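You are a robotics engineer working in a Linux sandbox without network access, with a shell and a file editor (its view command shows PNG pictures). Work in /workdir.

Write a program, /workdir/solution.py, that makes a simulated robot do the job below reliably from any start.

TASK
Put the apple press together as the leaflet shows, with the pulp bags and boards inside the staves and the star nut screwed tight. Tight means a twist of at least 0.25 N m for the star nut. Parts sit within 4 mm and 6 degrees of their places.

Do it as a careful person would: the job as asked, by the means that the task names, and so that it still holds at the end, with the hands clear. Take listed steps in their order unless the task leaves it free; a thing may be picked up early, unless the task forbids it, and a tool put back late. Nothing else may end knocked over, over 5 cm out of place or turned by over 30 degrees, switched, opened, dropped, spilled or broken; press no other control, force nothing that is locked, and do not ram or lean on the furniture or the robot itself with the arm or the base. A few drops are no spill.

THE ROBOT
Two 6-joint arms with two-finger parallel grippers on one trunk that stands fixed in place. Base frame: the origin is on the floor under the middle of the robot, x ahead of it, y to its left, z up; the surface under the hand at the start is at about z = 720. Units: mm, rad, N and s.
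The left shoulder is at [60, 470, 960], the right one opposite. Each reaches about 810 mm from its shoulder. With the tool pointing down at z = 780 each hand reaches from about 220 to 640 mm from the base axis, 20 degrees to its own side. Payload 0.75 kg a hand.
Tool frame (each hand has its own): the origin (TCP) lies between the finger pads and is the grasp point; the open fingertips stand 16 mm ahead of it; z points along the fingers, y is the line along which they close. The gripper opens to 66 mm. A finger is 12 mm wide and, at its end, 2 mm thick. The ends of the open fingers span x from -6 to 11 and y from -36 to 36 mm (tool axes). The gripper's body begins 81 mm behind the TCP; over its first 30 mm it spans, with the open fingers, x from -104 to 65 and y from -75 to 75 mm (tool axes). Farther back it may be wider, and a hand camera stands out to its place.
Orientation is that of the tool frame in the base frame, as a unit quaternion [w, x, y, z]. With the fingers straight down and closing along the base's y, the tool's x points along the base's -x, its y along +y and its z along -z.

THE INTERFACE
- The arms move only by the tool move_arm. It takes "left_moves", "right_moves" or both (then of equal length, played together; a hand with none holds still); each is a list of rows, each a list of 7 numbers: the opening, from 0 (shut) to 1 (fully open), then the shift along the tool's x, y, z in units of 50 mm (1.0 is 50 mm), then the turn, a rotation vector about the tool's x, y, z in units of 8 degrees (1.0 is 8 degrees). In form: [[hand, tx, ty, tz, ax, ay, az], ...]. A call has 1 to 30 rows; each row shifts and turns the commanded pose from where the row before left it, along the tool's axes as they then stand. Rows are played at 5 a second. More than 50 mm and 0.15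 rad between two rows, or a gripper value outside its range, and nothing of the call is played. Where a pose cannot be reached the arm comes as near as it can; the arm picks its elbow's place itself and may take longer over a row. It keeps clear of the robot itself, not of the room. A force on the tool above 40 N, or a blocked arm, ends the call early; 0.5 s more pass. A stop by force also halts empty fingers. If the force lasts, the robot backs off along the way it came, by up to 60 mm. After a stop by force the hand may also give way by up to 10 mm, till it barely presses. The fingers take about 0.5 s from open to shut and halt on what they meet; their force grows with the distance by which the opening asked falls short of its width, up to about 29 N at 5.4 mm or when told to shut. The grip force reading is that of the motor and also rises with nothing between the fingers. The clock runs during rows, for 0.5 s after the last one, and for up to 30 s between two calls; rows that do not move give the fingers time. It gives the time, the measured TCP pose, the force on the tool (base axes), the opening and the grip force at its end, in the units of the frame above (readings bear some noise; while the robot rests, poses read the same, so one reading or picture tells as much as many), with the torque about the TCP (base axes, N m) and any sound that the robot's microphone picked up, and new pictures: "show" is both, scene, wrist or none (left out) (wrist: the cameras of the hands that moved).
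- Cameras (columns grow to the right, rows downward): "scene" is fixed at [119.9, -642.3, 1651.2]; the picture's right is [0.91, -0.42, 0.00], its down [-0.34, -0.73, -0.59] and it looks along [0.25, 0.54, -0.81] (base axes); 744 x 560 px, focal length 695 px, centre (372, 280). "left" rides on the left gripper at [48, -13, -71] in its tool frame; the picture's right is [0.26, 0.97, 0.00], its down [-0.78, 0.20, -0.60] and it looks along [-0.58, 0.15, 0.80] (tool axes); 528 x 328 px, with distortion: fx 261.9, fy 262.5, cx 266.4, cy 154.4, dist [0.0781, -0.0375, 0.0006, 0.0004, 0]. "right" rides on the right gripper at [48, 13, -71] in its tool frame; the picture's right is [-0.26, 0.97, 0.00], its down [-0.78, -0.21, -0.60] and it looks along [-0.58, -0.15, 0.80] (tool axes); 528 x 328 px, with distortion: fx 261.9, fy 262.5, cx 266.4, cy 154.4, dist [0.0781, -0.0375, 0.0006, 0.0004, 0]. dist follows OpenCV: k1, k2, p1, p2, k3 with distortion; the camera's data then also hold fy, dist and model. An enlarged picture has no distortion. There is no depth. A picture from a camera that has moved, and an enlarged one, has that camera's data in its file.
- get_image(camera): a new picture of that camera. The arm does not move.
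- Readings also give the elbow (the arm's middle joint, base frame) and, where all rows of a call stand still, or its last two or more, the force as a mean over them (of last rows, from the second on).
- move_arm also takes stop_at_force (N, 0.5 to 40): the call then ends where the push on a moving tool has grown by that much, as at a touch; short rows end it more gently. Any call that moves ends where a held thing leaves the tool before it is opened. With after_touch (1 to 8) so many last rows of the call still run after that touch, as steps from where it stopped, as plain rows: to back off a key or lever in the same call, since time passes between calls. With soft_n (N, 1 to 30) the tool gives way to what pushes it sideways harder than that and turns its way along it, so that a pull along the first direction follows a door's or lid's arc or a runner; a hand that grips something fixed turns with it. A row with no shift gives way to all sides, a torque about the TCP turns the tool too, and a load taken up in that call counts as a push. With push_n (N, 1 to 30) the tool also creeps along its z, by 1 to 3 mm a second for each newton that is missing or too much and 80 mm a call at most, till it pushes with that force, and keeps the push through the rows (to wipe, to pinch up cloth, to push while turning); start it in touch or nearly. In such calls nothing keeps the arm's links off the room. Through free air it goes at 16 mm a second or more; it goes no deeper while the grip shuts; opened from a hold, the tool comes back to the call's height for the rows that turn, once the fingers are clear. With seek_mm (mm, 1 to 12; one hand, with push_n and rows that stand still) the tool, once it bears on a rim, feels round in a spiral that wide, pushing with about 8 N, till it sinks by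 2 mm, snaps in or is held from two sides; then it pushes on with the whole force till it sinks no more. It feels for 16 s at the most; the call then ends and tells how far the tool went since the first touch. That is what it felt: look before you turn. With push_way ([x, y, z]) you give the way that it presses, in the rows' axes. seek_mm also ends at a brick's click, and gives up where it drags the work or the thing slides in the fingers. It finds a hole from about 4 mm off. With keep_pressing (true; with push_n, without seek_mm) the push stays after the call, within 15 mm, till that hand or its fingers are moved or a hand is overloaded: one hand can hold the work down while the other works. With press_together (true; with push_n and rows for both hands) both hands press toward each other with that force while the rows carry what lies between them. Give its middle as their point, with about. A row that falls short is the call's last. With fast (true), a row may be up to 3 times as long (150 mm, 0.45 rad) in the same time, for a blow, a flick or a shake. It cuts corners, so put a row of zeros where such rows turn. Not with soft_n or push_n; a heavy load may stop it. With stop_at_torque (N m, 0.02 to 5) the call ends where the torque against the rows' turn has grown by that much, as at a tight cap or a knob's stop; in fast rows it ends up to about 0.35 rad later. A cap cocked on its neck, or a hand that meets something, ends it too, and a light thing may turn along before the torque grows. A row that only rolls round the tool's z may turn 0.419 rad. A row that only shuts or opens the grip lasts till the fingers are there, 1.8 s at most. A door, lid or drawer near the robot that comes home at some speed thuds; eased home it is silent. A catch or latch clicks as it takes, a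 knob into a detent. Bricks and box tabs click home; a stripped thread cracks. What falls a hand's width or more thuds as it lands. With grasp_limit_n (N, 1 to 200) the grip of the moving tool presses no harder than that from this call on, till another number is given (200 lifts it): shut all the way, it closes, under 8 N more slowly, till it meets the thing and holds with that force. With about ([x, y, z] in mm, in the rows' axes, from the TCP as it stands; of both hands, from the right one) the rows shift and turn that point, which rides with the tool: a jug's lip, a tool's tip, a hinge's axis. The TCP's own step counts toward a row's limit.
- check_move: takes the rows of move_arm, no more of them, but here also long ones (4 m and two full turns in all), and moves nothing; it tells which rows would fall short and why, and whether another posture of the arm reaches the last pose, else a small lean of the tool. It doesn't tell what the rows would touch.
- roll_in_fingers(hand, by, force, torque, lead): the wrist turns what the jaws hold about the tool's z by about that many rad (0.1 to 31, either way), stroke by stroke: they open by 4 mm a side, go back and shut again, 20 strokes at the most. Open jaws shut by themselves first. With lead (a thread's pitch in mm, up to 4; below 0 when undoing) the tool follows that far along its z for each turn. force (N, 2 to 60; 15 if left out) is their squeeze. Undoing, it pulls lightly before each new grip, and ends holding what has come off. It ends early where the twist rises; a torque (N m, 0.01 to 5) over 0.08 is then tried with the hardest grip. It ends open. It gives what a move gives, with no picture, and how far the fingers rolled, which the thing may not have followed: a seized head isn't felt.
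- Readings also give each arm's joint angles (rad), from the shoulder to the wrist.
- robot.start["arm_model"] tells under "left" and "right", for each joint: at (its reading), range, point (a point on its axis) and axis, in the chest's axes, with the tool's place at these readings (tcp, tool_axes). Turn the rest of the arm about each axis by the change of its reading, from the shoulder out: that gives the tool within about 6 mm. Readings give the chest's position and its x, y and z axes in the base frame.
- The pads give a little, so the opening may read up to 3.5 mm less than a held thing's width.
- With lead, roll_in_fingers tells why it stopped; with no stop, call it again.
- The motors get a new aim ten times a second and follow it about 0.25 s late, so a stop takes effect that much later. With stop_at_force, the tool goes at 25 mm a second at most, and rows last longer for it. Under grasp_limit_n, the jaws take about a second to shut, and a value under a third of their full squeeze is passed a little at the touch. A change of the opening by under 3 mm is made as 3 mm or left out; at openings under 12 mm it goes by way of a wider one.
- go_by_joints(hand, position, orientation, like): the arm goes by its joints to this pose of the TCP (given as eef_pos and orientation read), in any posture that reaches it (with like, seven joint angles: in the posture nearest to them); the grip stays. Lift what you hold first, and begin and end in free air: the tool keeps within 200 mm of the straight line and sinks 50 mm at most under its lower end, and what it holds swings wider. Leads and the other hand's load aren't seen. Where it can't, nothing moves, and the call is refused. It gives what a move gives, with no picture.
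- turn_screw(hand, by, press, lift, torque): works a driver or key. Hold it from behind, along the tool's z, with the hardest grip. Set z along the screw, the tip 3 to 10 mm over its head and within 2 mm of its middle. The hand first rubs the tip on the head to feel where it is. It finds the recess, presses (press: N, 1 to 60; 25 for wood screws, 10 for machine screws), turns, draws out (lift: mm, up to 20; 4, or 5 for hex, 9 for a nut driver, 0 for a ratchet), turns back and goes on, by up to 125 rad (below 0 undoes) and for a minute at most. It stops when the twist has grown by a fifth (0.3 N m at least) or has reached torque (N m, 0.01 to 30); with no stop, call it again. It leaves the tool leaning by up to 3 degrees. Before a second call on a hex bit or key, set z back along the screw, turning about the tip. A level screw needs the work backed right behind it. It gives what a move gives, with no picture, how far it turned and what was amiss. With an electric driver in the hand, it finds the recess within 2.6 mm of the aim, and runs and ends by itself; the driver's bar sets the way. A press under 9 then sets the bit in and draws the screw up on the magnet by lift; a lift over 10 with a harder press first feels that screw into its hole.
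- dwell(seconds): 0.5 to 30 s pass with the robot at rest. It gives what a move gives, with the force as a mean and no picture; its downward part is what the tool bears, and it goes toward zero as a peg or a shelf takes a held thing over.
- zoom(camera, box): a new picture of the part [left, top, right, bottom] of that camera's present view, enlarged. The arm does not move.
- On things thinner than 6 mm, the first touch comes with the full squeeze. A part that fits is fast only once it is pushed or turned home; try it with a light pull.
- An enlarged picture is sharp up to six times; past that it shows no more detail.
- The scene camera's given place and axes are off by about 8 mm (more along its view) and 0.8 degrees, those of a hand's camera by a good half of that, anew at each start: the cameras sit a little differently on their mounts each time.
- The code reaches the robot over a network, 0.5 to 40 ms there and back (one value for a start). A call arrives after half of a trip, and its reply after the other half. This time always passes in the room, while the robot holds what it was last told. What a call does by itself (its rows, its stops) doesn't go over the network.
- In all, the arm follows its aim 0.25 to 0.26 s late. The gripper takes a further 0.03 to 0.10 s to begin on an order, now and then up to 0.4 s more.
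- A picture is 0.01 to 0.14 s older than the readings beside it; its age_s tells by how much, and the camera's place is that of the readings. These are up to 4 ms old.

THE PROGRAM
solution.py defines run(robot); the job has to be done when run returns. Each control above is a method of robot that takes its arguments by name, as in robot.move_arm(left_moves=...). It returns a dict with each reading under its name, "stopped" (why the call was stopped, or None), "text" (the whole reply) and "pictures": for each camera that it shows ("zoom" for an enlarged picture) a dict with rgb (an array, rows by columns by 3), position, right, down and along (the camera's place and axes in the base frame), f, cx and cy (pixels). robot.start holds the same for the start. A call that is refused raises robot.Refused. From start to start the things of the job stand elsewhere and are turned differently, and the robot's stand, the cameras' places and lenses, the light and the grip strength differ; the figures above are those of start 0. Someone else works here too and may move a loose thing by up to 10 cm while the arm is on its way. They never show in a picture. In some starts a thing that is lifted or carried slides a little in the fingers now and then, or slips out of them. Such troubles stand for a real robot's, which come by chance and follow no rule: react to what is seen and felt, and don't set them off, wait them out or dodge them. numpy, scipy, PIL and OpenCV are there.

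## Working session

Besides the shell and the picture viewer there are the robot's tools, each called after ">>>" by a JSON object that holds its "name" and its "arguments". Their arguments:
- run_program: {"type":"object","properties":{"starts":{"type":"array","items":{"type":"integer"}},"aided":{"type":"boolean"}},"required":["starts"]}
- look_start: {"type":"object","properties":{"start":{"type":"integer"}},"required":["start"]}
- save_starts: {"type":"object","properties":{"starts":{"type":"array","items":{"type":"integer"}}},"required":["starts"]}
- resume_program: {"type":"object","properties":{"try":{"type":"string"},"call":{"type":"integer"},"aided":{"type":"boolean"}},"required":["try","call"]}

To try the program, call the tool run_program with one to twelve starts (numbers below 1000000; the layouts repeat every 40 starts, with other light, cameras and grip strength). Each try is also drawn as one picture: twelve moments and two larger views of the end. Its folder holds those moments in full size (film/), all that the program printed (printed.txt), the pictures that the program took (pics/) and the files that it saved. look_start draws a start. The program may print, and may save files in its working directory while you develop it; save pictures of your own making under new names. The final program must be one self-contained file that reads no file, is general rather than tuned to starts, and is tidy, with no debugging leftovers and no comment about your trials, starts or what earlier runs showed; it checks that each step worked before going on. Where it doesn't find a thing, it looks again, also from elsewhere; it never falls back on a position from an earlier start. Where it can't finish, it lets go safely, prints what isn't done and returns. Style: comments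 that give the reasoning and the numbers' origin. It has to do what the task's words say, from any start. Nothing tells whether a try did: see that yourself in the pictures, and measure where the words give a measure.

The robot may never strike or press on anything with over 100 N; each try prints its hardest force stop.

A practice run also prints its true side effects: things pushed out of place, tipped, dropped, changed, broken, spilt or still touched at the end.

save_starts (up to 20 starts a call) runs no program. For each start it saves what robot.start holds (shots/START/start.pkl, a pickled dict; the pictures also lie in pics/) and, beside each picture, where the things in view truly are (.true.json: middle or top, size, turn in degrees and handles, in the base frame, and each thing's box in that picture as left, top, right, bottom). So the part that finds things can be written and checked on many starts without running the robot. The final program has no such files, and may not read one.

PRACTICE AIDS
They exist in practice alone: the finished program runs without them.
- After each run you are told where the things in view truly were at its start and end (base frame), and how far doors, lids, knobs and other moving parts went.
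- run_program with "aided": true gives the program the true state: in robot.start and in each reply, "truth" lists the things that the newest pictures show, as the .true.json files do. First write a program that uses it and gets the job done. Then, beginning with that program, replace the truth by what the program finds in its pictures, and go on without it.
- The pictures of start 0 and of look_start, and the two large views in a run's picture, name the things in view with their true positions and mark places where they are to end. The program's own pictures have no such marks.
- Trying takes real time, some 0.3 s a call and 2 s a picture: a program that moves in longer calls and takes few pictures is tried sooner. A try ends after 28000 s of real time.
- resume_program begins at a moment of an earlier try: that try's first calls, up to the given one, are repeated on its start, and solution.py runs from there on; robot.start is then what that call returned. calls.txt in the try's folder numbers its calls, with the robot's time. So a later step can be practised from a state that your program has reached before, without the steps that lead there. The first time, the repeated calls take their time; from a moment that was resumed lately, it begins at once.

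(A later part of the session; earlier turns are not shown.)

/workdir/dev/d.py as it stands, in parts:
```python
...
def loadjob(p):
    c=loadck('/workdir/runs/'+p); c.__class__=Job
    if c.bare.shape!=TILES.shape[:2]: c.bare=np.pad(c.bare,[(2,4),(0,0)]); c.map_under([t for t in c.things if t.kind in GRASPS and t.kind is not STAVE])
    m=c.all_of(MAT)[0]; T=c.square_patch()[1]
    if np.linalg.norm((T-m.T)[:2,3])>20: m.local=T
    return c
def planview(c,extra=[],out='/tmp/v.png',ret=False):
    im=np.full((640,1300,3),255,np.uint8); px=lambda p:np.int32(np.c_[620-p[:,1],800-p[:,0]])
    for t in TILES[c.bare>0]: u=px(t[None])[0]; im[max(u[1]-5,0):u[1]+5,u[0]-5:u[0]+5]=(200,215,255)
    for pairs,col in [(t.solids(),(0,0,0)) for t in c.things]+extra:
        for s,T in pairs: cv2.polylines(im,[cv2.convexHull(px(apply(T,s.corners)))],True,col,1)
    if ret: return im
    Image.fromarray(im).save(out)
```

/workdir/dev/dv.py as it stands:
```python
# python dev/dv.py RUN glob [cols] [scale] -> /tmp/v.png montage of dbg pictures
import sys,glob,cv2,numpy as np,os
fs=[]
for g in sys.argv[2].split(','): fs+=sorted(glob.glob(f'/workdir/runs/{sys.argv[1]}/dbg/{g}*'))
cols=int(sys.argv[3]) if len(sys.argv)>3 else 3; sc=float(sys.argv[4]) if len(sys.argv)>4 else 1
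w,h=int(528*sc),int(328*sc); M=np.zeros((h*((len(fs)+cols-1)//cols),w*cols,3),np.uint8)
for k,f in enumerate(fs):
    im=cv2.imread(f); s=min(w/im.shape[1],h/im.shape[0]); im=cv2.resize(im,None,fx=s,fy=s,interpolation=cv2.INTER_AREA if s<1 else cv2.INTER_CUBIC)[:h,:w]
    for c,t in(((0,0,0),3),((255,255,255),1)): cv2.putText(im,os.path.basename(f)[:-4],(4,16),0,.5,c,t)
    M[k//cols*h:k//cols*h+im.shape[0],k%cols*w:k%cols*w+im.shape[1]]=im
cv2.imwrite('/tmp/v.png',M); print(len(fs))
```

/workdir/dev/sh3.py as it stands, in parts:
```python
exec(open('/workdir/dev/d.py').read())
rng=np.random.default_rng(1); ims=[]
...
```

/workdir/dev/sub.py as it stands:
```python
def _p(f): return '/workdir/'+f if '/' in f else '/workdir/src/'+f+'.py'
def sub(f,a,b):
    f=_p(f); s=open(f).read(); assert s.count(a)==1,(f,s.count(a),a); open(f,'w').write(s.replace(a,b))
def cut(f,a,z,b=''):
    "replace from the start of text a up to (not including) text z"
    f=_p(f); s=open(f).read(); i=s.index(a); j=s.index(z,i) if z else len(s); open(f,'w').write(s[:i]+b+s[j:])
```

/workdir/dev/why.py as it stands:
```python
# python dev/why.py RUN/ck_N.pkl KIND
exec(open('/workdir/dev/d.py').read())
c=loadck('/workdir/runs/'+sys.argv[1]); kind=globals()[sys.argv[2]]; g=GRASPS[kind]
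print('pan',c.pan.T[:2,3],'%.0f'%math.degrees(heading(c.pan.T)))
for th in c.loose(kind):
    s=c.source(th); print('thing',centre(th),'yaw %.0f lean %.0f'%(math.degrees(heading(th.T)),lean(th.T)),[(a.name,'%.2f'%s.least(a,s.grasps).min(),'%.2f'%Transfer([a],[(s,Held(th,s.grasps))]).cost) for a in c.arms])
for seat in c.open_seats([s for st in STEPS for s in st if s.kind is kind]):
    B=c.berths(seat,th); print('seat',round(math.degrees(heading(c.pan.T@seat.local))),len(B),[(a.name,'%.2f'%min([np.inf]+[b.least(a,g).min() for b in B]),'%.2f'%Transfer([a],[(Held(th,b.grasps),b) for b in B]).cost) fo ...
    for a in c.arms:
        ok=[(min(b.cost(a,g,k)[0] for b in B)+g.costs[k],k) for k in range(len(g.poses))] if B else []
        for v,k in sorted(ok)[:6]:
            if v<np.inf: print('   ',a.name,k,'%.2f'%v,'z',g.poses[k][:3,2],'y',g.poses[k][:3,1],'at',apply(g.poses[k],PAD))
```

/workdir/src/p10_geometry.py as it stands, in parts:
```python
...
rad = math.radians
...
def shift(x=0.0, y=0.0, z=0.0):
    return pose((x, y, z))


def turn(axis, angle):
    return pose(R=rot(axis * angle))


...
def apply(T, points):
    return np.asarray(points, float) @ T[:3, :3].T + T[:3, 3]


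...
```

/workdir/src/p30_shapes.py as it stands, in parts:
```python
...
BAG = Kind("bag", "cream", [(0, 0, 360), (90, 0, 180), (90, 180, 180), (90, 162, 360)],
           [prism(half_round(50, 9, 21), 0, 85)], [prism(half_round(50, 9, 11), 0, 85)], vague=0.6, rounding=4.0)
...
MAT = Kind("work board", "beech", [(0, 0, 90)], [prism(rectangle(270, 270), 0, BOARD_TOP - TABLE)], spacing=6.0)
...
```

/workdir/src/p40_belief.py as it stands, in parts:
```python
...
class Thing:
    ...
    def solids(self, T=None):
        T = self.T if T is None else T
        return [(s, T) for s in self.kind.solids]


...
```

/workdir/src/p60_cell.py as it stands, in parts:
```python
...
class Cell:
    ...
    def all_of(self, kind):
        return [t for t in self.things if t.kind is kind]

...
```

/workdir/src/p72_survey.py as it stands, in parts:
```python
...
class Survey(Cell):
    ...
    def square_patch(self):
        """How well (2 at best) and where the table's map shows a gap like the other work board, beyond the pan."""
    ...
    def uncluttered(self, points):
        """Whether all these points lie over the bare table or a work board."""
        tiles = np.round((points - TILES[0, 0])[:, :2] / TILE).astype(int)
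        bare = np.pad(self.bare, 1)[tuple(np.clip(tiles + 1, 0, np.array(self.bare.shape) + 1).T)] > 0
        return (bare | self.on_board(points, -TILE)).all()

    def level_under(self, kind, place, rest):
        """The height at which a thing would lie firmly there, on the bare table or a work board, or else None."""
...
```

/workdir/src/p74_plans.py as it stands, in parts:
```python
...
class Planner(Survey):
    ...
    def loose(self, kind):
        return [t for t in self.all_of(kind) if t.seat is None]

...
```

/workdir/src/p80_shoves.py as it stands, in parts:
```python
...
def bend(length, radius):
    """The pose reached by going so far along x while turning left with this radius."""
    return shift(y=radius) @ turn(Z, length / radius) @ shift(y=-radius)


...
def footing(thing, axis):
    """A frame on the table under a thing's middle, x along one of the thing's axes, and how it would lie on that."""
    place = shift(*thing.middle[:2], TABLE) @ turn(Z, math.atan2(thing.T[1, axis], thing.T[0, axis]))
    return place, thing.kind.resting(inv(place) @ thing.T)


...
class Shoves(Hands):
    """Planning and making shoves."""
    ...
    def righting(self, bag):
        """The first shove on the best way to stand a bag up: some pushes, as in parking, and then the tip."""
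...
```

View /tmp/v.png

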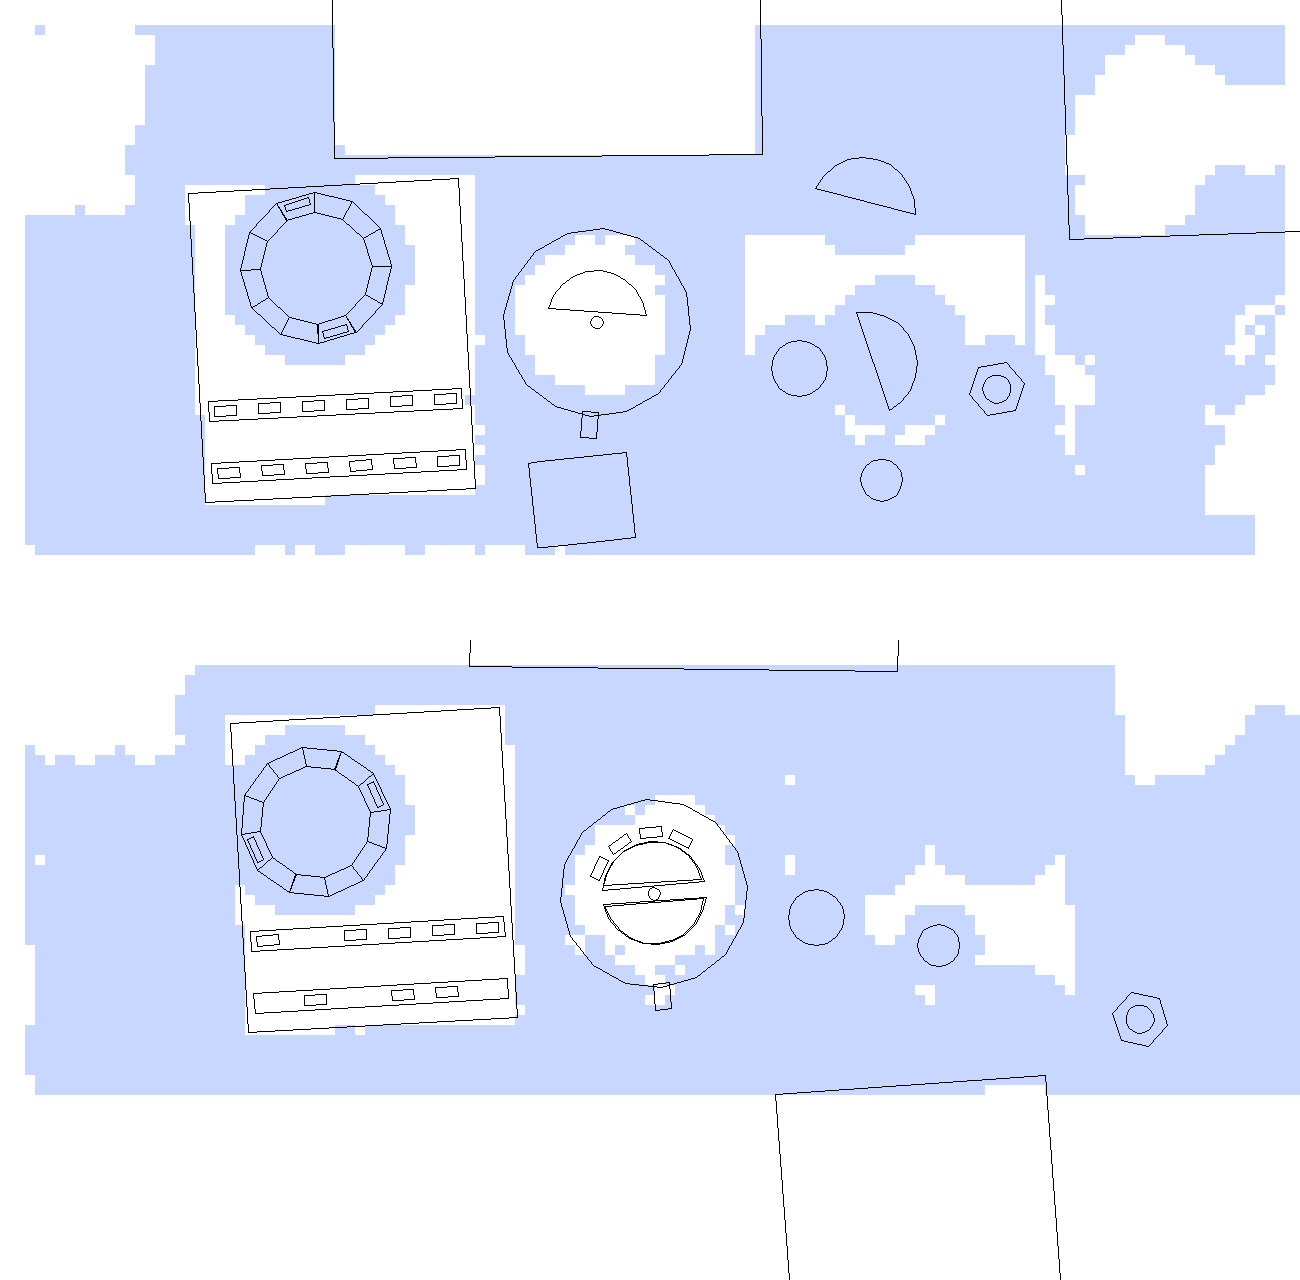

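View /tmp/w.png

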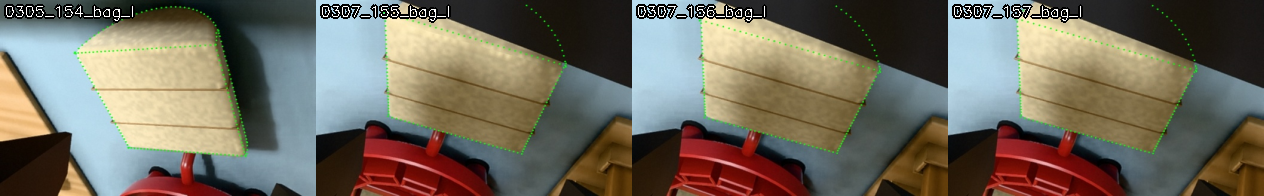

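```bash
cd /workdir && python - <<'E'
exec(open('/workdir/dev/sub.py').read())
sub('dev/d.py',"    m=c.all_of(MAT)[0]; T=c.square_patch()[1]\n    if np.linalg.norm((T-m.T)[:2,3])>20: m.local=T\n","    if p<'066':\n        m=c.all_of(MAT)[0]; T=c.square_patch()[1]\n        if np.linalg.norm((T-m.T)[:2,3])>20: m.local=T\n")
E
cat > /tmp/a.py <<'E'
exec(open('/workdir/dev/d.py').read())
c=loadjob('066_start3/ck_206.pkl')
bag=c.loose(BAG)[0]
bag.local=shift(299.65,37.83,720)@turn(Z,rad(96))@BAG.rests[2][0]
log_=[]
_st=Shoves.steering
def st(s,bag,place,rest,l,r):
    o=_st(s,bag,place,rest,l,r); log_.append((place@bend(l,r)@rest,o)); return o
Shoves.steering=st
t=time.time(); s=c.righting(bag); print(s,time.time()-t,len(log_),sum(o is not None for _,o in log_),sum(bool(o) for _,o in log_))
print(c.level_under(BAG,*footing(bag,2)), c.uncluttered(apply(bag.T,BAG.solids[0].corners)))
planview(c,[(bag.solids(T),(255,0,0)) for T,o in log_ if o])
E
python /tmp/a.py; cat dev/sh3.py
```

```text
None 0.10514688491821289 60 1 0
720.0 False
exec(open('/workdir/dev/d.py').read())
rng=np.random.default_rng(1); ims=[]
import collections
why=collections.Counter()
_ol=Shoves.open_lane; _lu=Survey.level_under; _si=Shove.__init__
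def ol(s,*a): r=_ol(s,*a); why['lane',bool(r)]+=1; return r
def lu(s,*a): r=_lu(s,*a); why['level',bool(r)]+=1; return r
def si(s,*a): _si(s,*a); why['shove',bool(s)]+=1
Shoves.open_lane=ol; Survey.level_under=lu; Shove.__init__=si
for n in (12,17,2,3,18,14):
    f=sorted(glob.glob(f'/workdir/runs/043_start{n}/ck_*.pkl'),key=lambda f:int(f.split('_')[-1][:-4]))
    c=loadjob(f[0].split('runs/')[1]); ex=[]
    for bag in c.loose(BAG):
        T0=bag.T; other=[b for b in c.loose(BAG) if b is not bag][0]; c.things.remove(other)
        for k in range(2):
            for _ in range(200):
                rest=BAG.rests[1+k%2][0]; place=shift(*(apply(T0,BAG.mesh.middle)[:2]+rng.normal(size=2)*40))@turn(Z,rng.uniform(0,7)); lv=c.level_under(BAG,place,rest)
                if lv and Placed(bag.solids(shift(z=lv)@place@rest)).gap(c.neighbours(bag),3)>=3: break
            why.clear(); bag.local=shift(z=lv)@place@rest; s=c.coaxing([bag]); ex.append((bag.solids(),(0,160,0) if s else (255,0,0)))
            if not s: print(n,k,bag.middle,dict(why))
        bag.local=T0; c.things.append(other)
    ims.append(cv2.resize(planview(c,ex,ret=True)[:,450:],None,fx=.6,fy=.6,interpolation=cv2.INTER_AREA))
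show(ims,3)
```

View /tmp/v.png

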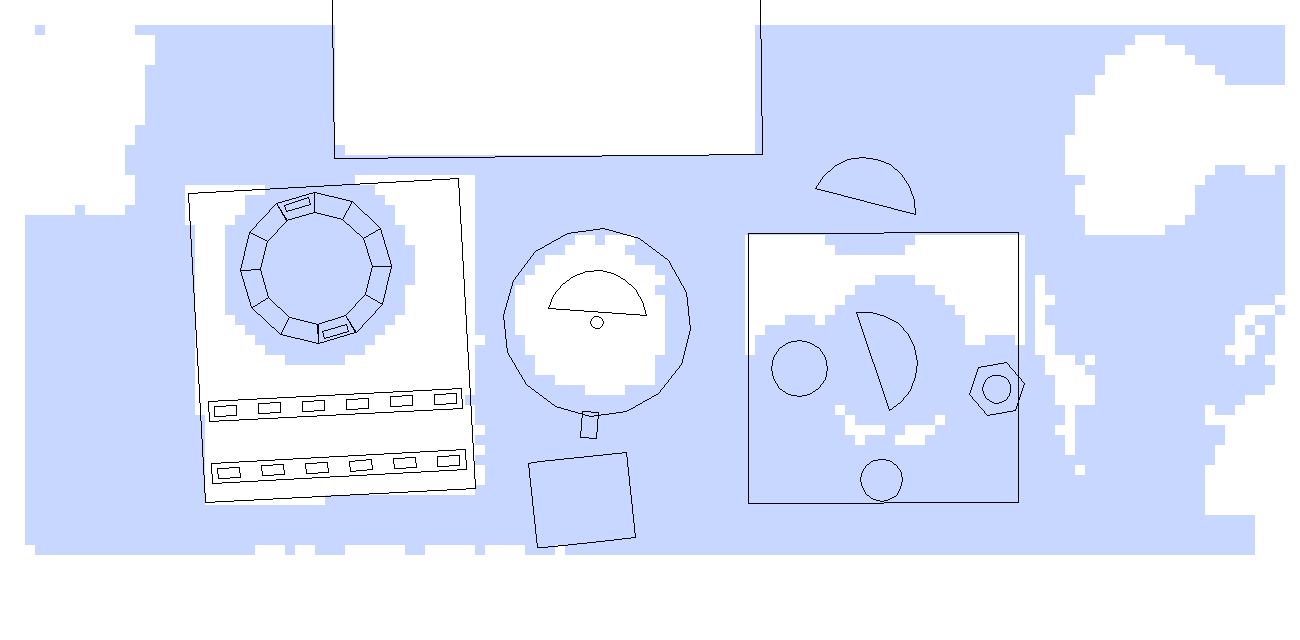

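```bash
cd /workdir && for r in runs/0{39,41,42,43,66}_start*; do [ -f $r/log.txt ] || continue; n=$(grep -c " take True" $r/log.txt); echo "$(basename $r) takes $n: $(grep -A12 'left the tool' $r/log.txt | grep -E 'LOST.*held' | sed -E 's/ +/ /g; s/\[ /[/' | awk '{printf "%s:%s z%d; ",$1,$4,$7}') => $(grep -E 'FOUND' $r/log.txt | awk '{printf "%s l%d; ",$4,$NF}')"; done; for r in runs/04[4-9]* runs/05[0-9]*; do echo "$r $(head -c 150 $r/printed.txt | tr '\n' ' ')"; done; ls dev
```

```text
039_start10 takes 20:  => if l0; 
039_start11 takes 22: 925:washer z776;  => washer l0; 
039_start12 takes 8: 202:board z770;  => board l0; board l0; board l0; 
039_start13 takes 22: 839:block z765;  => block l0; 
039_start14 takes 3:  => 
039_start2 takes 14:  => 
039_start3 takes 2:  => 
039_start5 takes 2: 145:bag z844;  => if l0; 
039_start8 takes 2:  => if l0; 
039_start9 takes 3:  => 
041_start1 takes 0:  => 
041_start15 takes 0:  => 
041_start6 takes 0:  => 
041_start7 takes 0:  => 
042_start15 takes 0:  => 
042_start6 takes 0:  => 
042_start7 takes 0:  => 
043_start0 takes 5:  => 
043_start12 takes 42: 1095:hoop z837;  => hoop l4; 
043_start14 takes 11:  => 
043_start17 takes 20:  => 
043_start18 takes 25:  => 
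043_start2 takes 21:  => 
043_start3 takes 15: 640:stave z815;  => stave l90; 
043_start4 takes 21:  => 
043_start5 takes 0:  => 
043_start9 takes 24: 235:board z766;  => board l0; 
066_start0 takes 20:  => 
066_start1 takes 24:  => board l0; board l0; board l0; board l0; board l0; 
066_start12 takes 22: 198:board z772;  => board l1; 
066_start14 takes 4: 217:board z1075;  => if l0; 
066_start15 takes 20: 707:hoop z798; 765:block z780;  => bag l0; hoop l0; block l0; 
066_start18 takes 13:  => 
066_start3 takes 3: 220:bag z815; 283:bag z872;  => bag l0; bag l90; 
066_start5 takes 20: 135:bag z807;  => bag l10; 
066_start6 takes 7:  => pan l0; pan l3; 
066_start7 takes 25: 321:board z869;  => bag l89; bag l89; bag l0; board l12; nut l0; 
runs/044_start7 FAILED <run_path>.Interrupted: stopped in row 7 (right hand): the force on the tool passed its limit at 45 N (the readings are from after the stop); t
runs/045_start7 FAILED <run_path>.Interrupted: stopped in row 4 (right hand): the held thing left the tool; the commanded pose is now the measured one 
runs/046_start7 
runs/047_start7 
runs/048_start7 
runs/049_start7 
runs/050_start7 
runs/051_start7 
runs/052_start7 
runs/053_start7 
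runs/054_start7 
runs/055_start7 
runs/056_start7 
runs/057_start7 FAILED <run_path>.Interrupted: stopped in row 10 (right hand): the force on the tool passed its limit at 40 N (the readings are from after the stop); 
runs/058_start7 
runs/059_start7 
build.py
cal9.pkl
cal9.py
d.py
dv.py
e_lib.py
feas.py
feas2.py
feas3.py
h_job.py
harness.py
kin1.py
lay
lg.sh
lib0.py
m.py
mat1.py
mk.sh
mock.py
mont.py
pan1.py
pan2.py
pl.py
rt.py
servo.py
sh1.py
sh2.py
sh3.py
shape.py
sub.py
t_e1.py
t_e2.py
t_e3.py
t_e4.py
t_job.py
t_n1.py
t_n2.py
t_n3.py
t_n4.py
t_res.py
t_snap.py
t_survey.py
t_sv.py
t_sv2.py
v0.py
why.py
x_bag.py
x_bag_press.py
x_board.py
x_coax.py
x_lib.py
```

```bash
cd /workdir && cat dev/x_lib.py | head -40; for r in 044 045 046 047 048 049 050 051 052; do echo "=== $r"; f=$(ls -d runs/${r}_start*); awk '/^def run\(robot\)/{n=NR} {a[NR]=$0} END{for(i=n;i<=NR;i++) print a[i]}' $f/solution.py | cut -c1-170 | head -14; grep -vE "  fit|restored|bring" $f/log.txt | cut -c1-150 | tail -4; done
```

```text
def snap(c,tag,th):
    for cam in c.cameras:
        if c.sees(cam,th)>0.1:
            p=c.picture(cam,samples(th),40); cv2.imwrite('dbg/%04d_snap_%s_%s.jpg'%(ROB.n,tag,cam.name),p.rgb[...,::-1])
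def state(tag,arm,th):
    r=ROB.get_image(camera='scene'); tr=[t for t in r.get('truth') or [] if th.kind.name in t['name']]
    t=min(tr,key=lambda t:np.linalg.norm(np.array(t['centre'])-th.middle)) if tr else None
    log(tag,'w',float(arm.width),'tool',arm.tool[:3,3],'lead',arm.lead,'F',vec(arm,'wrist_force'),'truth',t and (t['centre'],t['yaw'],t['tilt']))

def tipgrasp(arm,th,p1,p2,ahead):
    "fingertips' inner edges at p1, p2 (thing axes)"
    p1,p2=np.array(p1,float),np.array(p2,float); best=None
    for sy in(1,-1):
        y=sy*unit(p1-p2); z=unit(ahead-y*(y@ahead)); R=np.c_[np.cross(y,z),y,z]; G=pose((p1+p2)/2-R@[3,0,16],R)
        q=arm.joints_for(th.T@G); gap=Placed(arm.solids(q,60)[2:]).gap(C.obstacles(arm,[th]),20); log('q',q,'gap',gap)
        if reachable(q) and gap>4 and (best is None or abs(q[5])<best[0]): best=abs(q[5]),G
    return best[1],np.linalg.norm(p1-p2)
def relook(c,th): return c.look(th,[spread((1,1,.3),(.3,.3,1)),spread((6,6,1),(1,1,8)),spread((20,20,1),(1,1,15))])
=== 044
def run(robot):
    r=begin(robot); c=pick(robot,CK); os.makedirs('dbg',exist_ok=True)
    try:
        bag=max(c.loose(BAG),key=lambda t:lean(t.T)); arm=c.arms[1]; log('bag',bag.middle,bag.T[:3,:3])
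        c.go(c.arms[0],HOME)
        for ytip in (38.3,41.5):
            best=None
            for sy in (1,-1):
                ahead=-Y; y=sy*X; R=np.c_[np.cross(y,ahead),y,ahead]; G=pose(np.array([0,ytip+6,42.5])-R@PAD,R)
                q=arm.joints_for(bag.T@G)
                if reachable(q) and (best is None or abs(q[5])<best[0]): best=abs(q[5]),G
            G=best[1]; arm.set_opening(66); arm.anchor()
            c.approach(arm,bag.T@G@shift(z=-BACK)); c.look(bag,[spread((1,1,.3),(.3,.3,1)),spread((6,6,1),(1,1,8))])
            tool=bag.T@G
  File "solution.py", line 1069, in send
    raise Interrupted(self, why)
<run_path>.Interrupted: stopped in row 7 (right hand): the force on the tool passed its limit at 45 N (the readings are from after the stop); the comm

=== 045
def run(robot):
    global C
    r=begin(robot); C=c=pick(robot,CK); os.makedirs('dbg',exist_ok=True)
    try:
        bag=max(c.loose(BAG),key=lambda t:lean(t.T)); arm=c.arms[1]; log('bag',bag.middle,bag.T[:3,:3])
        c.go(c.arms[0],HOME)
        for tag,p1,p2,ahead,op in (('asym',(38.3,31.2,42.5),(-26.3,41.3,42.5),-Y,66),('end',(0,22,85),(0,49.4,57.6),-Y-Z,48)):
            G,w=tipgrasp(arm,bag,p1,p2,ahead); arm.set_opening(op); arm.anchor()
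            c.approach(arm,bag.T@G@shift(z=-BACK)); relook(c,bag)
            tool=bag.T@G
            for short in (14,0):
                arm.glide(tool@shift(z=-short),speed=.35); c.bring(arm,tool@shift(z=-short),tool@shift(z=10),PAD,1.2,3)
            state('before',arm,bag); snap(c,tag+'before',bag)
            if tag=='asym': arm.nudge(-1.5*Z,-3*Z); state('pressed',arm,bag)
  File "solution.py", line 1069, in send
    raise Interrupted(self, why)
<run_path>.Interrupted: stopped in row 4 (right hand): the held thing left the tool; the commanded pose is now the measured one

=== 046
def run(robot):
    global C
    r=begin(robot); C=c=pick(robot,CK); os.makedirs('dbg',exist_ok=True)
    try:
        bag=max(c.loose(BAG),key=lambda t:lean(t.T)); arm=c.arms[1]; log('bag',bag.middle,bag.T[:3,:3])
        c.go(c.arms[0],HOME)
        for tag,p1,p2,ahead,op in (('end',(0,22,85),(0,49.4,57.6),-Y-Z,48),):
            G,w=tipgrasp(arm,bag,p1,p2,ahead); arm.set_opening(op); arm.anchor()
            c.approach(arm,bag.T@G@shift(z=-BACK)); relook(c,bag)
            tool=bag.T@G
            for short in (14,0):
                arm.glide(tool@shift(z=-short),speed=.35); c.bring(arm,tool@shift(z=-short),tool@shift(z=10),PAD,1.2,3)
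            state('before',arm,bag); snap(c,tag+'before',bag)
            arm.pinch(w); state('pinched %.1f'%w,arm,bag); snap(c,tag+'pinched',bag)
 135     0 pivot w 20.10 tool [ 378.03 -465.37  764.17] lead 2.40 F [ 4.9 -2.8 -4.3] truth None
 139     0 pivot w 20.20 tool [ 374.3  -454.33  771.48] lead 1.70 F [ 4.2 -4.7 -2.8] truth None
 143     0 pivot w 20.10 tool [ 368.32 -433.8   782.12] lead 2.26 F [ 4.1 -1.1 -4.4] truth None
 147     0 pivot w 20.10 tool [ 364.36 -419.25  793.95] lead 2.11 F [ 5.7 -1.1 -3. ] truth None
=== 047
def run(robot):
    global C
    r=begin(robot); C=c=pick(robot,CK); os.makedirs('dbg',exist_ok=True)
    try:
        bag=max(c.loose(BAG),key=lambda t:lean(t.T)); arm=c.arms[1]; log('bag',bag.middle,bag.T[:3,:3])
        c.go(c.arms[0],HOME)
        d=7.; half=14.; h=math.sqrt(2500-half**2)-9
        G,w=tipgrasp(arm,bag,(half,h+9,85-d),(-half,h+9,85-d),-Y-Z); arm.set_opening(2*half); arm.anchor()
        G=G@shift(*(np.array([3,0,16])-tip_corner((bag.T@G)[:3,:3])))
        c.approach(arm,shift(z=30)@bag.T@G); relook(c,bag); T=bag.T; tool=T@G; ax=unit(T[:3,2]*[1,1,0]); log('bag',bag.middle,'lean',lean(bag.T))
        arm.glide(shift(z=5)@tool,speed=.35); c.bring(arm,shift(z=5)@tool,tool,PAD,1.0,3); snap(c,'piv0',bag)
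        arm.nudge(-3*Z,-6*Z,-9*Z); state('pressed',arm,bag)
        arc=lambda t:ax*(h*math.sin(t)-d*math.cos(t))+Z*(h*math.cos(t)+d*math.sin(t))
        for a in range(0,80,16):
 120     0 pivot 32 w 28.10 tool [ 386.94 -492.99  765.95] lead 0.27 F [-4.1  2.   1.8] truth None
 124     0 pivot 48 w 28.10 tool [ 390.04 -501.67  760.43] lead 0.26 F [-4.9  2.   2.4] truth None
 128     0 pivot 64 w 28.10 tool [ 392.1  -509.5   752.66] lead 0.38 F [-4.4  2.7  3. ] truth None
 132     0 pivot 80 w 28.10 tool [ 393.25 -513.8   743.02] lead 0.36 F [-3.8  1.1  3.1] truth None
=== 048
def run(robot):
    global C
    r=begin(robot); C=c=pick(robot,CK); os.makedirs('dbg',exist_ok=True)
    try:
        bag=max(c.loose(BAG),key=lambda t:lean(t.T)); arm=c.arms[1]; log('bag',bag.middle,bag.T[:3,:3])
        c.go(c.arms[0],HOME)
        for half,ahead in ((2,-Y),(29,-Y),(14,-Y-Z)):
            h=math.sqrt(2500-half**2)-9
            G,w=tipgrasp(arm,bag,(half,h+9,35),(-half,h+9,35),ahead); arm.set_opening(2*half); arm.anchor()
            if ahead[2]: G=G@shift(*(np.array([3,0,16])-tip_corner((bag.T@G)[:3,:3])))
            c.approach(arm,shift(z=30)@bag.T@G); relook(c,bag); T=bag.T; tool=T@G; ax=unit(T[:3,2]*[1,1,0]); log('bag',bag.middle,'lean',lean(bag.T)); m0=bag.middle
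            arm.glide(shift(z=5)@tool,speed=.35); c.bring(arm,shift(z=5)@tool,tool,PAD,1.5,2)
            arm.nudge(-3*ax,-6*ax); 
            for k in range(2): arm.nudge(1.5*ax,3*ax); log('free F',vec(arm,'wrist_force')@ax,vec(arm,'wrist_force')[2],'lead',arm.lead)
 166   239 drag F -3.41 19.60 lead 6.37 moved 15.42
 167   240 drag F -3.88 18.90 lead 6.11 moved 19.45
 168   241 drag F -3.18 19.50 lead 6.45 moved 21.91
 173     0 BAG moved 0.17
=== 049
def run(robot):
    global C
    r=begin(robot); C=c=pick(robot,CK); os.makedirs('dbg',exist_ok=True)
    try:
        bag=max(c.loose(BAG),key=lambda t:lean(t.T)); arm=c.arms[1]; log('bag',bag.middle,bag.T[:3,:3])
        c.go(c.arms[0],HOME)
        d=8.; half=14.; h=math.sqrt(2500-half**2)-9
        R=np.c_[Z,np.cross(-Y,Z),-Y]; G=pose(np.array([0,h+9,85-d])-R@[3,0,16],R)
        arm.set_opening(2*half); arm.anchor()
        c.approach(arm,shift(z=30)@bag.T@G); relook(c,bag); T=bag.T; tool=T@G; ax=unit(T[:3,2]*[1,1,0]); log('bag',bag.middle,'lean',lean(bag.T))
        arm.glide(shift(z=5)@tool,speed=.35); c.bring(arm,shift(z=5)@tool,tool,PAD,1.0,3); snap(c,'piv0',bag)
        pivot=apply(T,[0,9,85]); tip=apply(tool,[3,0,16]); k=np.cross(Z,ax)
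        def at(a):
            p=pivot+rot(k*rad(a))@(tip-pivot)+ax*np.interp(a,(0,4,20,40,90),(0,6,0,-7,-7))-Z*np.interp(a,(0,30,45),(3,3,1))
 123   201 pivot 48 F -1.33 5.80 lead -3.80 -2.14
 126   203 pivot 60 F -1.69 5.50 lead -3.83 -2.69
 129   205 pivot 72 F -0.46 7.80 lead -5.05 -2.95
 132   207 pivot 84 F -1.10 4.30 lead -2.83 -1.44
=== 050
def run(robot):
    global C
    r=begin(robot); C=c=pick(robot,CK); os.makedirs('dbg',exist_ok=True)
    try:
        bag=max(c.loose(BAG),key=lambda t:lean(t.T)); arm=c.arms[1]; log('bag',bag.middle,bag.T[:3,:3])
        c.go(c.arms[0],HOME)
        d=9.; half=10.; h=math.sqrt(2500-half**2)-9
        R=np.c_[Z,np.cross(-Y,Z),-Y]; G=pose(np.array([0,h+9,85-d])-R@[3,0,16],R)
        arm.set_opening(2*half); arm.anchor()
        c.approach(arm,shift(z=30)@bag.T@G); relook(c,bag); T=bag.T; tool=T@G; ax=unit(T[:3,2]*[1,1,0]); log('bag',bag.middle,'lean',lean(bag.T))
        arm.glide(shift(z=5)@tool,speed=.35); c.bring(arm,shift(z=5)@tool,tool,PAD,1.0,3); snap(c,'piv0',bag)
        pivot=apply(T,[0,9,85]); tip=apply(tool,[3,0,16]); k=np.cross(Z,ax)
        def at(a):
            p=pivot+rot(k*rad(a))@(tip-pivot)+ax*np.interp(a,(0,4,20,40,90),(0,6,0,-7,-7))-Z*np.interp(a,(0,30,45),(3,3,1))
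 [-0.04  1.    0.03]]
 107     0 bag [ 365.32 -430.44  740.01] lean 88.78
 114     0 pressed w 20.90 tool [ 375.55 -458.37  777.07] lead 3.97 F [-3.6 -1.2 19.6] truth None
 115   199 pivot F -3.69 4.60 lead -3.79 -2.70 low 725.30
=== 051
def run(robot):
    global C
    r=begin(robot); C=c=pick(robot,CK); os.makedirs('dbg',exist_ok=True)
    try:
        bag=max(c.loose(BAG),key=lambda t:lean(t.T)); arm=c.arms[1]; log('bag',bag.middle,bag.T[:3,:3])
        c.go(c.arms[0],HOME)
        d=8.; half=28.; h=math.sqrt(2500-half**2)-9
        R=np.c_[Z,np.cross(-Y,Z),-Y]; G=pose(np.array([0,h+9,85-d])-R@[3,0,16],R)
        arm.set_opening(2*half); arm.anchor()
        c.approach(arm,shift(z=30)@bag.T@G); relook(c,bag); T=bag.T; tool=T@G; ax=unit(T[:3,2]*[1,1,0]); log('bag',bag.middle,'lean',lean(bag.T))
        arm.glide(shift(z=5)@tool,speed=.35); c.bring(arm,shift(z=5)@tool,tool,PAD,1.0,3); snap(c,'piv0',bag)
        pivot=apply(T,[0,9,85]); tip=apply(tool,[3,0,16]); k=np.cross(Z,ax)
        def at(a):
            p=pivot+rot(k*rad(a))@(tip-pivot)+ax*np.interp(a,(0,4,20,40,90),(0,6,0,-5,-5))-Z*np.interp(a,(0,30,45),(3,3,1))
 [-0.04  1.    0.03]]
 107     0 bag [ 365.28 -430.59  740.33] lean 89.02
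 114     0 pressed w 56.40 tool [ 374.18 -460.53  768.63] lead 2.86 F [-1.5 -1.  16.7] truth ([351.0, -83.0, 771.0], 0.0, 0)
 115   200 pivot F -4.19 2.80 lead -3.48 -0.98 low 752.66
=== 052
def run(robot):
    global C
    r=begin(robot); C=c=pick(robot,CK); os.makedirs('dbg',exist_ok=True)
    try:
        bag=max(c.loose(BAG),key=lambda t:lean(t.T)); arm=c.arms[1]; log('bag',bag.middle,bag.T[:3,:3])
        c.go(c.arms[0],HOME)
        d=8.; half=28.; h=math.sqrt(2500-half**2)-9
        R=np.c_[Z,np.cross(-Y,Z),-Y]; G=pose(np.array([0,h+9,85-d])-R@[3,0,16],R)
        arm.set_opening(2*half); arm.anchor()
        c.approach(arm,shift(z=30)@bag.T@G); relook(c,bag); T=bag.T; tool=T@G; ax=unit(T[:3,2]*[1,1,0]); log('bag',bag.middle,'lean',lean(bag.T))
        arm.glide(shift(z=5)@tool,speed=.35); c.bring(arm,shift(z=5)@tool,tool,PAD,1.0,3); snap(c,'piv0',bag)
        pivot=apply(T,[0,9,85]); tip=apply(tool,[3,0,16]); k=np.cross(Z,ax)
        def at(a):
            p=pivot+rot(k*rad(a))@(tip-pivot)+ax*np.interp(a,(0,4,20,40,90),(0,6,0,-5,-5))-Z*np.interp(a,(0,30,45),(3,3,1))
 117   198 pivot 36 F -2.09 7.10 lead -2.26 -1.71 w 56.30 low 788.77
 120   199 pivot 52 F -3.61 5.10 lead -0.66 -1.44 w 56.30 low 769.32
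 123   200 pivot 66 F -2.15 4.50 lead -2.34 -2.87 w 56.30 low 764.17
 126   201 pivot 80 F -2.09 6.30 lead -2.88 -2.58 w 56.10 low 756.76
```

```bash
cd /workdir && for r in 045 046; do f=$(ls -d runs/${r}_start*); awk '/^def run\(robot\)/{n=NR} {a[NR]=$0} END{for(i=n+13;i<=NR;i++) print a[i]}' $f/solution.py | cut -c1-190 | head -14; grep -vE "  fit|restored|bring|File|^ *\[|    " $f/log.txt | cut -c1-170 | tail -14; done; python dev/dv.py 046_start7 '*snap*' 5 0.48
```

```text
            if tag=='asym': arm.nudge(-1.5*Z,-3*Z); state('pressed',arm,bag)
            arm.pinch(w); state('pinched %.1f'%w,arm,bag); snap(c,tag+'pinched',bag)
            arm.glide(shift(z=10)@arm.tool,shift(z=25)@arm.tool,speed=.15,gain=0); state('lifted',arm,bag); snap(c,tag+'lifted',bag)
            if arm.width>10:
                ROB.dwell(seconds=3); arm.send(arm.rows_to(arm.aim)); state('waited',arm,bag); arm.glide(shift(z=-25)@arm.tool,speed=.2,gain=0)
            arm.set_opening(66); arm.glide(arm.tool@shift(z=-50)); relook(c,bag)
        # sliding pivot
        G,w=tipgrasp(arm,bag,(10,36,85),(-10,36,85),-Y-Z); arm.set_opening(20); arm.anchor()
        c.approach(arm,bag.T@G@shift(z=-BACK)); relook(c,bag); T=bag.T; tool=T@G; ax=unit(T[:3,2]*[1,1,0])
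        arm.glide(pose(8*ax)@tool,speed=.35); c.bring(arm,pose(8*ax)@tool,tool,PAD,1.5,3); snap(c,'piv0',bag)
        arm.glide(pose(-4*ax)@tool,speed=.1,gain=0)
        for k,(a,h) in enumerate(((14,10),(28,22),(44,34))):
            arm.glide(pose(-a*ax+h*Z)@tool,speed=.12,gain=0); state('pivot',arm,bag); snap(c,'piv%d'%(k+1),bag)
    except Exception: log(traceback.format_exc()); print('FAILED',traceback.format_exc().splitlines()[-1])
 100   178 bag [ 365.15 -430.29  739.41] [[ 0.95  0.03  0.3 ]
 101   182 q [ 0.16  0.45  2.09 -0.08  0.8   1.48] gap 20
 101   182 q [ 0.18  0.45  2.09 -0.07  0.79 -1.64] gap 20
 119   195 STOP move_arm stopped in row 4 (right hand): the held thing left the tool; the commanded pose is now the measured one
 120   195 Traceback (most recent call last):
<run_path>.Interrupted: stopped in row 4 (right hand): the held thing left the tool; the commanded pose is now the measured one

            arm.pinch(w); state('pinched %.1f'%w,arm,bag); snap(c,tag+'pinched',bag)
            try: arm.glide(shift(z=10)@arm.tool,shift(z=25)@arm.tool,speed=.15,gain=0); state('lifted',arm,bag); snap(c,tag+'lifted',bag)
            except Interrupted: arm.set_opening(40); arm.width=0
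            if arm.width>10:
                ROB.dwell(seconds=3); arm.send(arm.rows_to(arm.aim)); state('waited',arm,bag); arm.glide(shift(z=-25)@arm.tool,speed=.2,gain=0)
            arm.glide(arm.tool@shift(z=-50)); relook(c,bag)
        # sliding pivot
        G,w=tipgrasp(arm,bag,(10,36,85),(-10,36,85),-Y-Z); arm.set_opening(20); arm.anchor()
        c.approach(arm,bag.T@G@shift(z=-BACK)); relook(c,bag); T=bag.T; tool=T@G; ax=unit(T[:3,2]*[1,1,0])
        arm.glide(pose(8*ax)@tool,speed=.35); c.bring(arm,pose(8*ax)@tool,tool,PAD,1.5,3); snap(c,'piv0',bag)
        arm.glide(pose(-4*ax)@tool,speed=.1,gain=0)
        for k,(a,h) in enumerate(((14,6),(28,14),(44,24),(60,36))):
            arm.glide(pose(-a*ax+h*Z)@tool,speed=.12,gain=0); state('pivot',arm,bag); snap(c,'piv%d'%(k+1),bag)
    except Exception: log(traceback.format_exc()); print('FAILED',traceback.format_exc().splitlines()[-1])
 100   178 bag [ 365.15 -430.29  739.41] [[ 0.95  0.03  0.3 ]
 101   182 q [-0.34  0.66  1.95  0.62  1.16  2.07] gap 20
 101   182 q [-0.33  0.67  1.93  0.62  1.17 -1.06] gap 20
 118   196 STOP move_arm stopped in row 4 (right hand): the held thing left the tool; the commanded pose is now the measured one
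14
```

View /tmp/v.png

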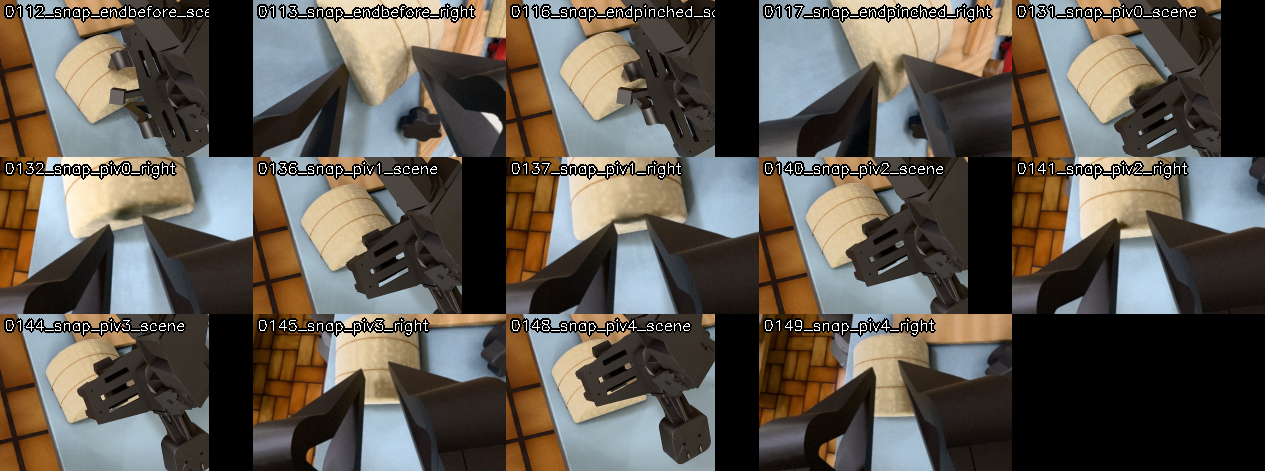

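```bash
cd /workdir && python dev/why.py 066_start18/ck_480.pkl STAVE 2>&1 | cut -c1-150 | head -40; grep -E "order|plan stave" runs/066_start18/log.txt | sed -E 's/ +/ /g' | cut -c1-170; cat dev/feas3.py
```

```text
pan [546.29 -34.2 ] -85
thing [447.82 172.9  788.97] yaw 3 lean 0 [('left', '0.00', '0.00'), ('right', 'inf', 'inf')]
thing [445.29 216.82 788.94] yaw 3 lean 0 [('left', '0.00', '0.00'), ('right', 'inf', 'inf')]
thing [440.23 304.68 788.87] yaw 3 lean 0 [('left', '0.00', '0.00'), ('right', 'inf', 'inf')]
thing [512.25 132.53 789.02] yaw 3 lean 0 [('left', '0.00', '0.01'), ('right', 'inf', 'inf')]
thing [509.72 176.46 788.99] yaw 3 lean 0 [('left', '0.00', '0.00'), ('right', 'inf', 'inf')]
thing [507.19 220.39 788.96] yaw 3 lean 0 [('left', '0.00', '0.00'), ('right', 'inf', 'inf')]
thing [504.66 264.32 788.93] yaw 3 lean 0 [('left', '0.00', '0.00'), ('right', 'inf', 'inf')]
thing [499.6  352.17 788.86] yaw 3 lean 0 [('left', '0.00', '0.00'), ('right', 'inf', 'inf')]
seat -85 6 [('left', 'inf', 'inf'), ('right', '0.06', '0.09')]
    right 17 0.07 z [ 0.   -0.28 -0.96] y [-1. -0. -0.] at [  0.   0. 112.]
    right 24 0.07 z [ 0.    0.28 -0.96] y [1. 0. 0.] at [  0.   0. 112.]
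    right 14 0.09 z [ 0.   -0.41 -0.91] y [1. 0. 0.] at [  0.   0. 112.]
    right 15 0.09 z [ 0.   -0.41 -0.91] y [-1. -0. -0.] at [  0.   0. 112.]
    right 26 0.09 z [ 0.    0.41 -0.91] y [1. 0. 0.] at [  0.   0. 112.]
    right 27 0.09 z [ 0.    0.41 -0.91] y [-1. -0. -0.] at [  0.   0. 112.]
seat -55 4 [('left', '1.29', 'inf'), ('right', '0.10', '0.37')]
    right 14 0.34 z [ 0.   -0.41 -0.91] y [1. 0. 0.] at [  0.   0. 112.]
    right 27 0.34 z [ 0.    0.41 -0.91] y [-1. -0. -0.] at [  0.   0. 112.]
    right 12 0.45 z [ 0.   -0.53 -0.85] y [1. 0. 0.] at [  0.   0. 112.]
    right 29 0.45 z [ 0.    0.53 -0.85] y [-1. -0. -0.] at [  0.   0. 112.]
    right 10 0.60 z [ 0.   -0.64 -0.77] y [1. 0. 0.] at [  0.   0. 112.]
    right 31 0.60 z [ 0.    0.64 -0.77] y [-1. -0. -0.] at [  0.   0. 112.]
seat 95 4 [('left', '0.20', '0.26'), ('right', '0.53', '0.74')]
    left 11 0.25 z [ 0.   -0.64 -0.77] y [-1. -0. -0.] at [  0.   0. 112.]
    left 30 0.25 z [ 0.    0.64 -0.77] y [1. 0. 0.] at [  0.   0. 112.]
    left 31 0.26 z [ 0.    0.64 -0.77] y [-1. -0. -0.] at [  0.   0. 112.]
    left 10 0.26 z [ 0.   -0.64 -0.77] y [1. 0. 0.] at [  0.   0. 112.]
    left 8 0.35 z [ 0.   -0.74 -0.67] y [1. 0. 0.] at [  0.   0. 112.]
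    left 33 0.35 z [ 0.    0.74 -0.67] y [-1. -0. -0.] at [  0.   0. 112.]
    right 6 0.54 z [ 0.   -0.83 -0.56] y [1. 0. 0.] at [  0.   0. 112.]
    right 35 0.54 z [ 0.    0.83 -0.56] y [-1. -0. -0.] at [  0.   0. 112.]
    right 7 0.57 z [ 0.   -0.83 -0.56] y [-1. -0. -0.] at [  0.   0. 112.]
    right 34 0.57 z [ 0.    0.83 -0.56] y [1. 0. 0.] at [  0.   0. 112.]
    right 9 0.59 z [ 0.   -0.74 -0.67] y [-1. -0. -0.] at [  0.   0. 112.]
    right 32 0.59 z [ 0.    0.74 -0.67] y [1. 0. 0.] at [  0.   0. 112.]
seat 125 6 [('left', '0.09', '0.89'), ('right', '0.16', '0.48')]
    left 56 0.89 z [ 0.41  0.   -0.91] y [0. 1. 0.] at [  0.   0. 112.]
    left 69 0.89 z [-0.41  0.   -0.91] y [-0. -1. -0.] at [  0.   0. 112.]
    left 54 0.96 z [ 0.53  0.   -0.85] y [0. 1. 0.] at [  0.   0. 112.]
 95 0 order bag0 bag6
 168 0 order board0 board6
 285 0 order stave3 stave4 stave2 stave5 stave1 stave0 stave10 stave6 stave7 stave11 stave8 stave9
 285 0 plan stave3 left [442.76 260.75 788.9 ] -> station [ 388.62 -148.86 725. ] cost 3.27 tilt 40 w 22.00 way [ 0. 0. 36.]
 316 0 plan stave3 right [384.3 -88.95 724.03] -> station [ 645.66 -353.89 734. ] cost 4.14 tilt 80 w 22.00 way [ 0. 0. 36.]
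 347 0 plan stave3 right [ 607.7 -398.13 733.48] -> stave3 [606.86 -29.27 750.15] cost 5.64 tilt 64 w 22.00 way [21.86 1.78 55.03]
 383 0 plan stave4 left [437.7 348.61 788.84] -> stave4 [596.22 0.54 750.19] cost 1.01 tilt 48 w 10.00 way [18.04 12.5 55.02]
 411 0 plan stave2 right [450.35 128.97 789. ] -> stave2 [601.3 -60.28 750.27] cost 6.22 tilt 56 w 10.00 way [19.79 -9.43 55.03]
 446 0 plan stave5 left [502.13 308.24 788.9 ] -> stave5 [572.62 20.85 750.3 ] cost 0.80 tilt 40 w 10.00 way [ 9.37 19.86 55.01]
 480 0 plan stave1 left [447.82 172.9 788.97] -> station [629. 477.46 725. ] cost 3.18 tilt 80 w 22.00 way [ 0. 0. 36.]
 507 0 plan stave1 left [572.42 489.56 724.46] -> station [369.53 -23.13 725. ] cost 3.24 tilt 80 w 22.00 way [ 0. 0. 36.]
# feasibility of all seats for the known pans (+ extra mm farther out)
exec(open('/workdir/dev/d.py').read())
import json
extra=float(sys.argv[1]); only=[int(a) for a in sys.argv[2:]]
c=loadck('/workdir/runs/043_start18/ck_101.pkl'); c.later={}
for a in c.arms: a.errors[:]=0; a.cached=None
pan=c.pan; leaf=c.all_of(LEAFLET)[0]; L=leaf.local.copy(); P0=pan.T.copy()
pans={}
for n in range(20):
    tp=[t for t in json.load(open(f'/workdir/shots/{n}/pics/000_scene.true.json'))['things'] if 'pan' in t['name']]
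    if tp: pans[n]=shift(*tp[0]['centre'][:2],720)@turn(Z,rad(tp[0]['yaw']))@shift(0,11)
far=lambda T:min(np.linalg.norm((T[:3,3]-shoulder(s))[:2]) for s in(1,-1))
for n in sorted(pans,key=lambda n:-far(pans[n])):
    if only and n not in only: continue
    pan.local=shift(extra)@pans[n]; leaf.local=shift(*(pan.T-P0)[:2,3])@L; c.things=[pan,leaf]; out=[]
    for kind in dict.fromkeys(st[0].kind for st in STEPS):
        r=[]
        for seat,B in c.order(kind).items():
            p=copy.copy(c.probe); p.kind,p.local,p.seat=kind,pan.T@seat.local,seat
            r.append(Transfer(c.arms,[(Held(p,GRASPS[kind]),b) for b in B]).cost); c.things.append(p)
        out.append(kind.name[:3]+' '+' '.join('%.1f'%v for v in (sorted(r)[-3:])))
    print(n,pan.T[:2,3].round(),'%.0f'%math.degrees(heading(pan.T)),'d%.0f'%far(pan.T),' | '.join(out),flush=True)
```

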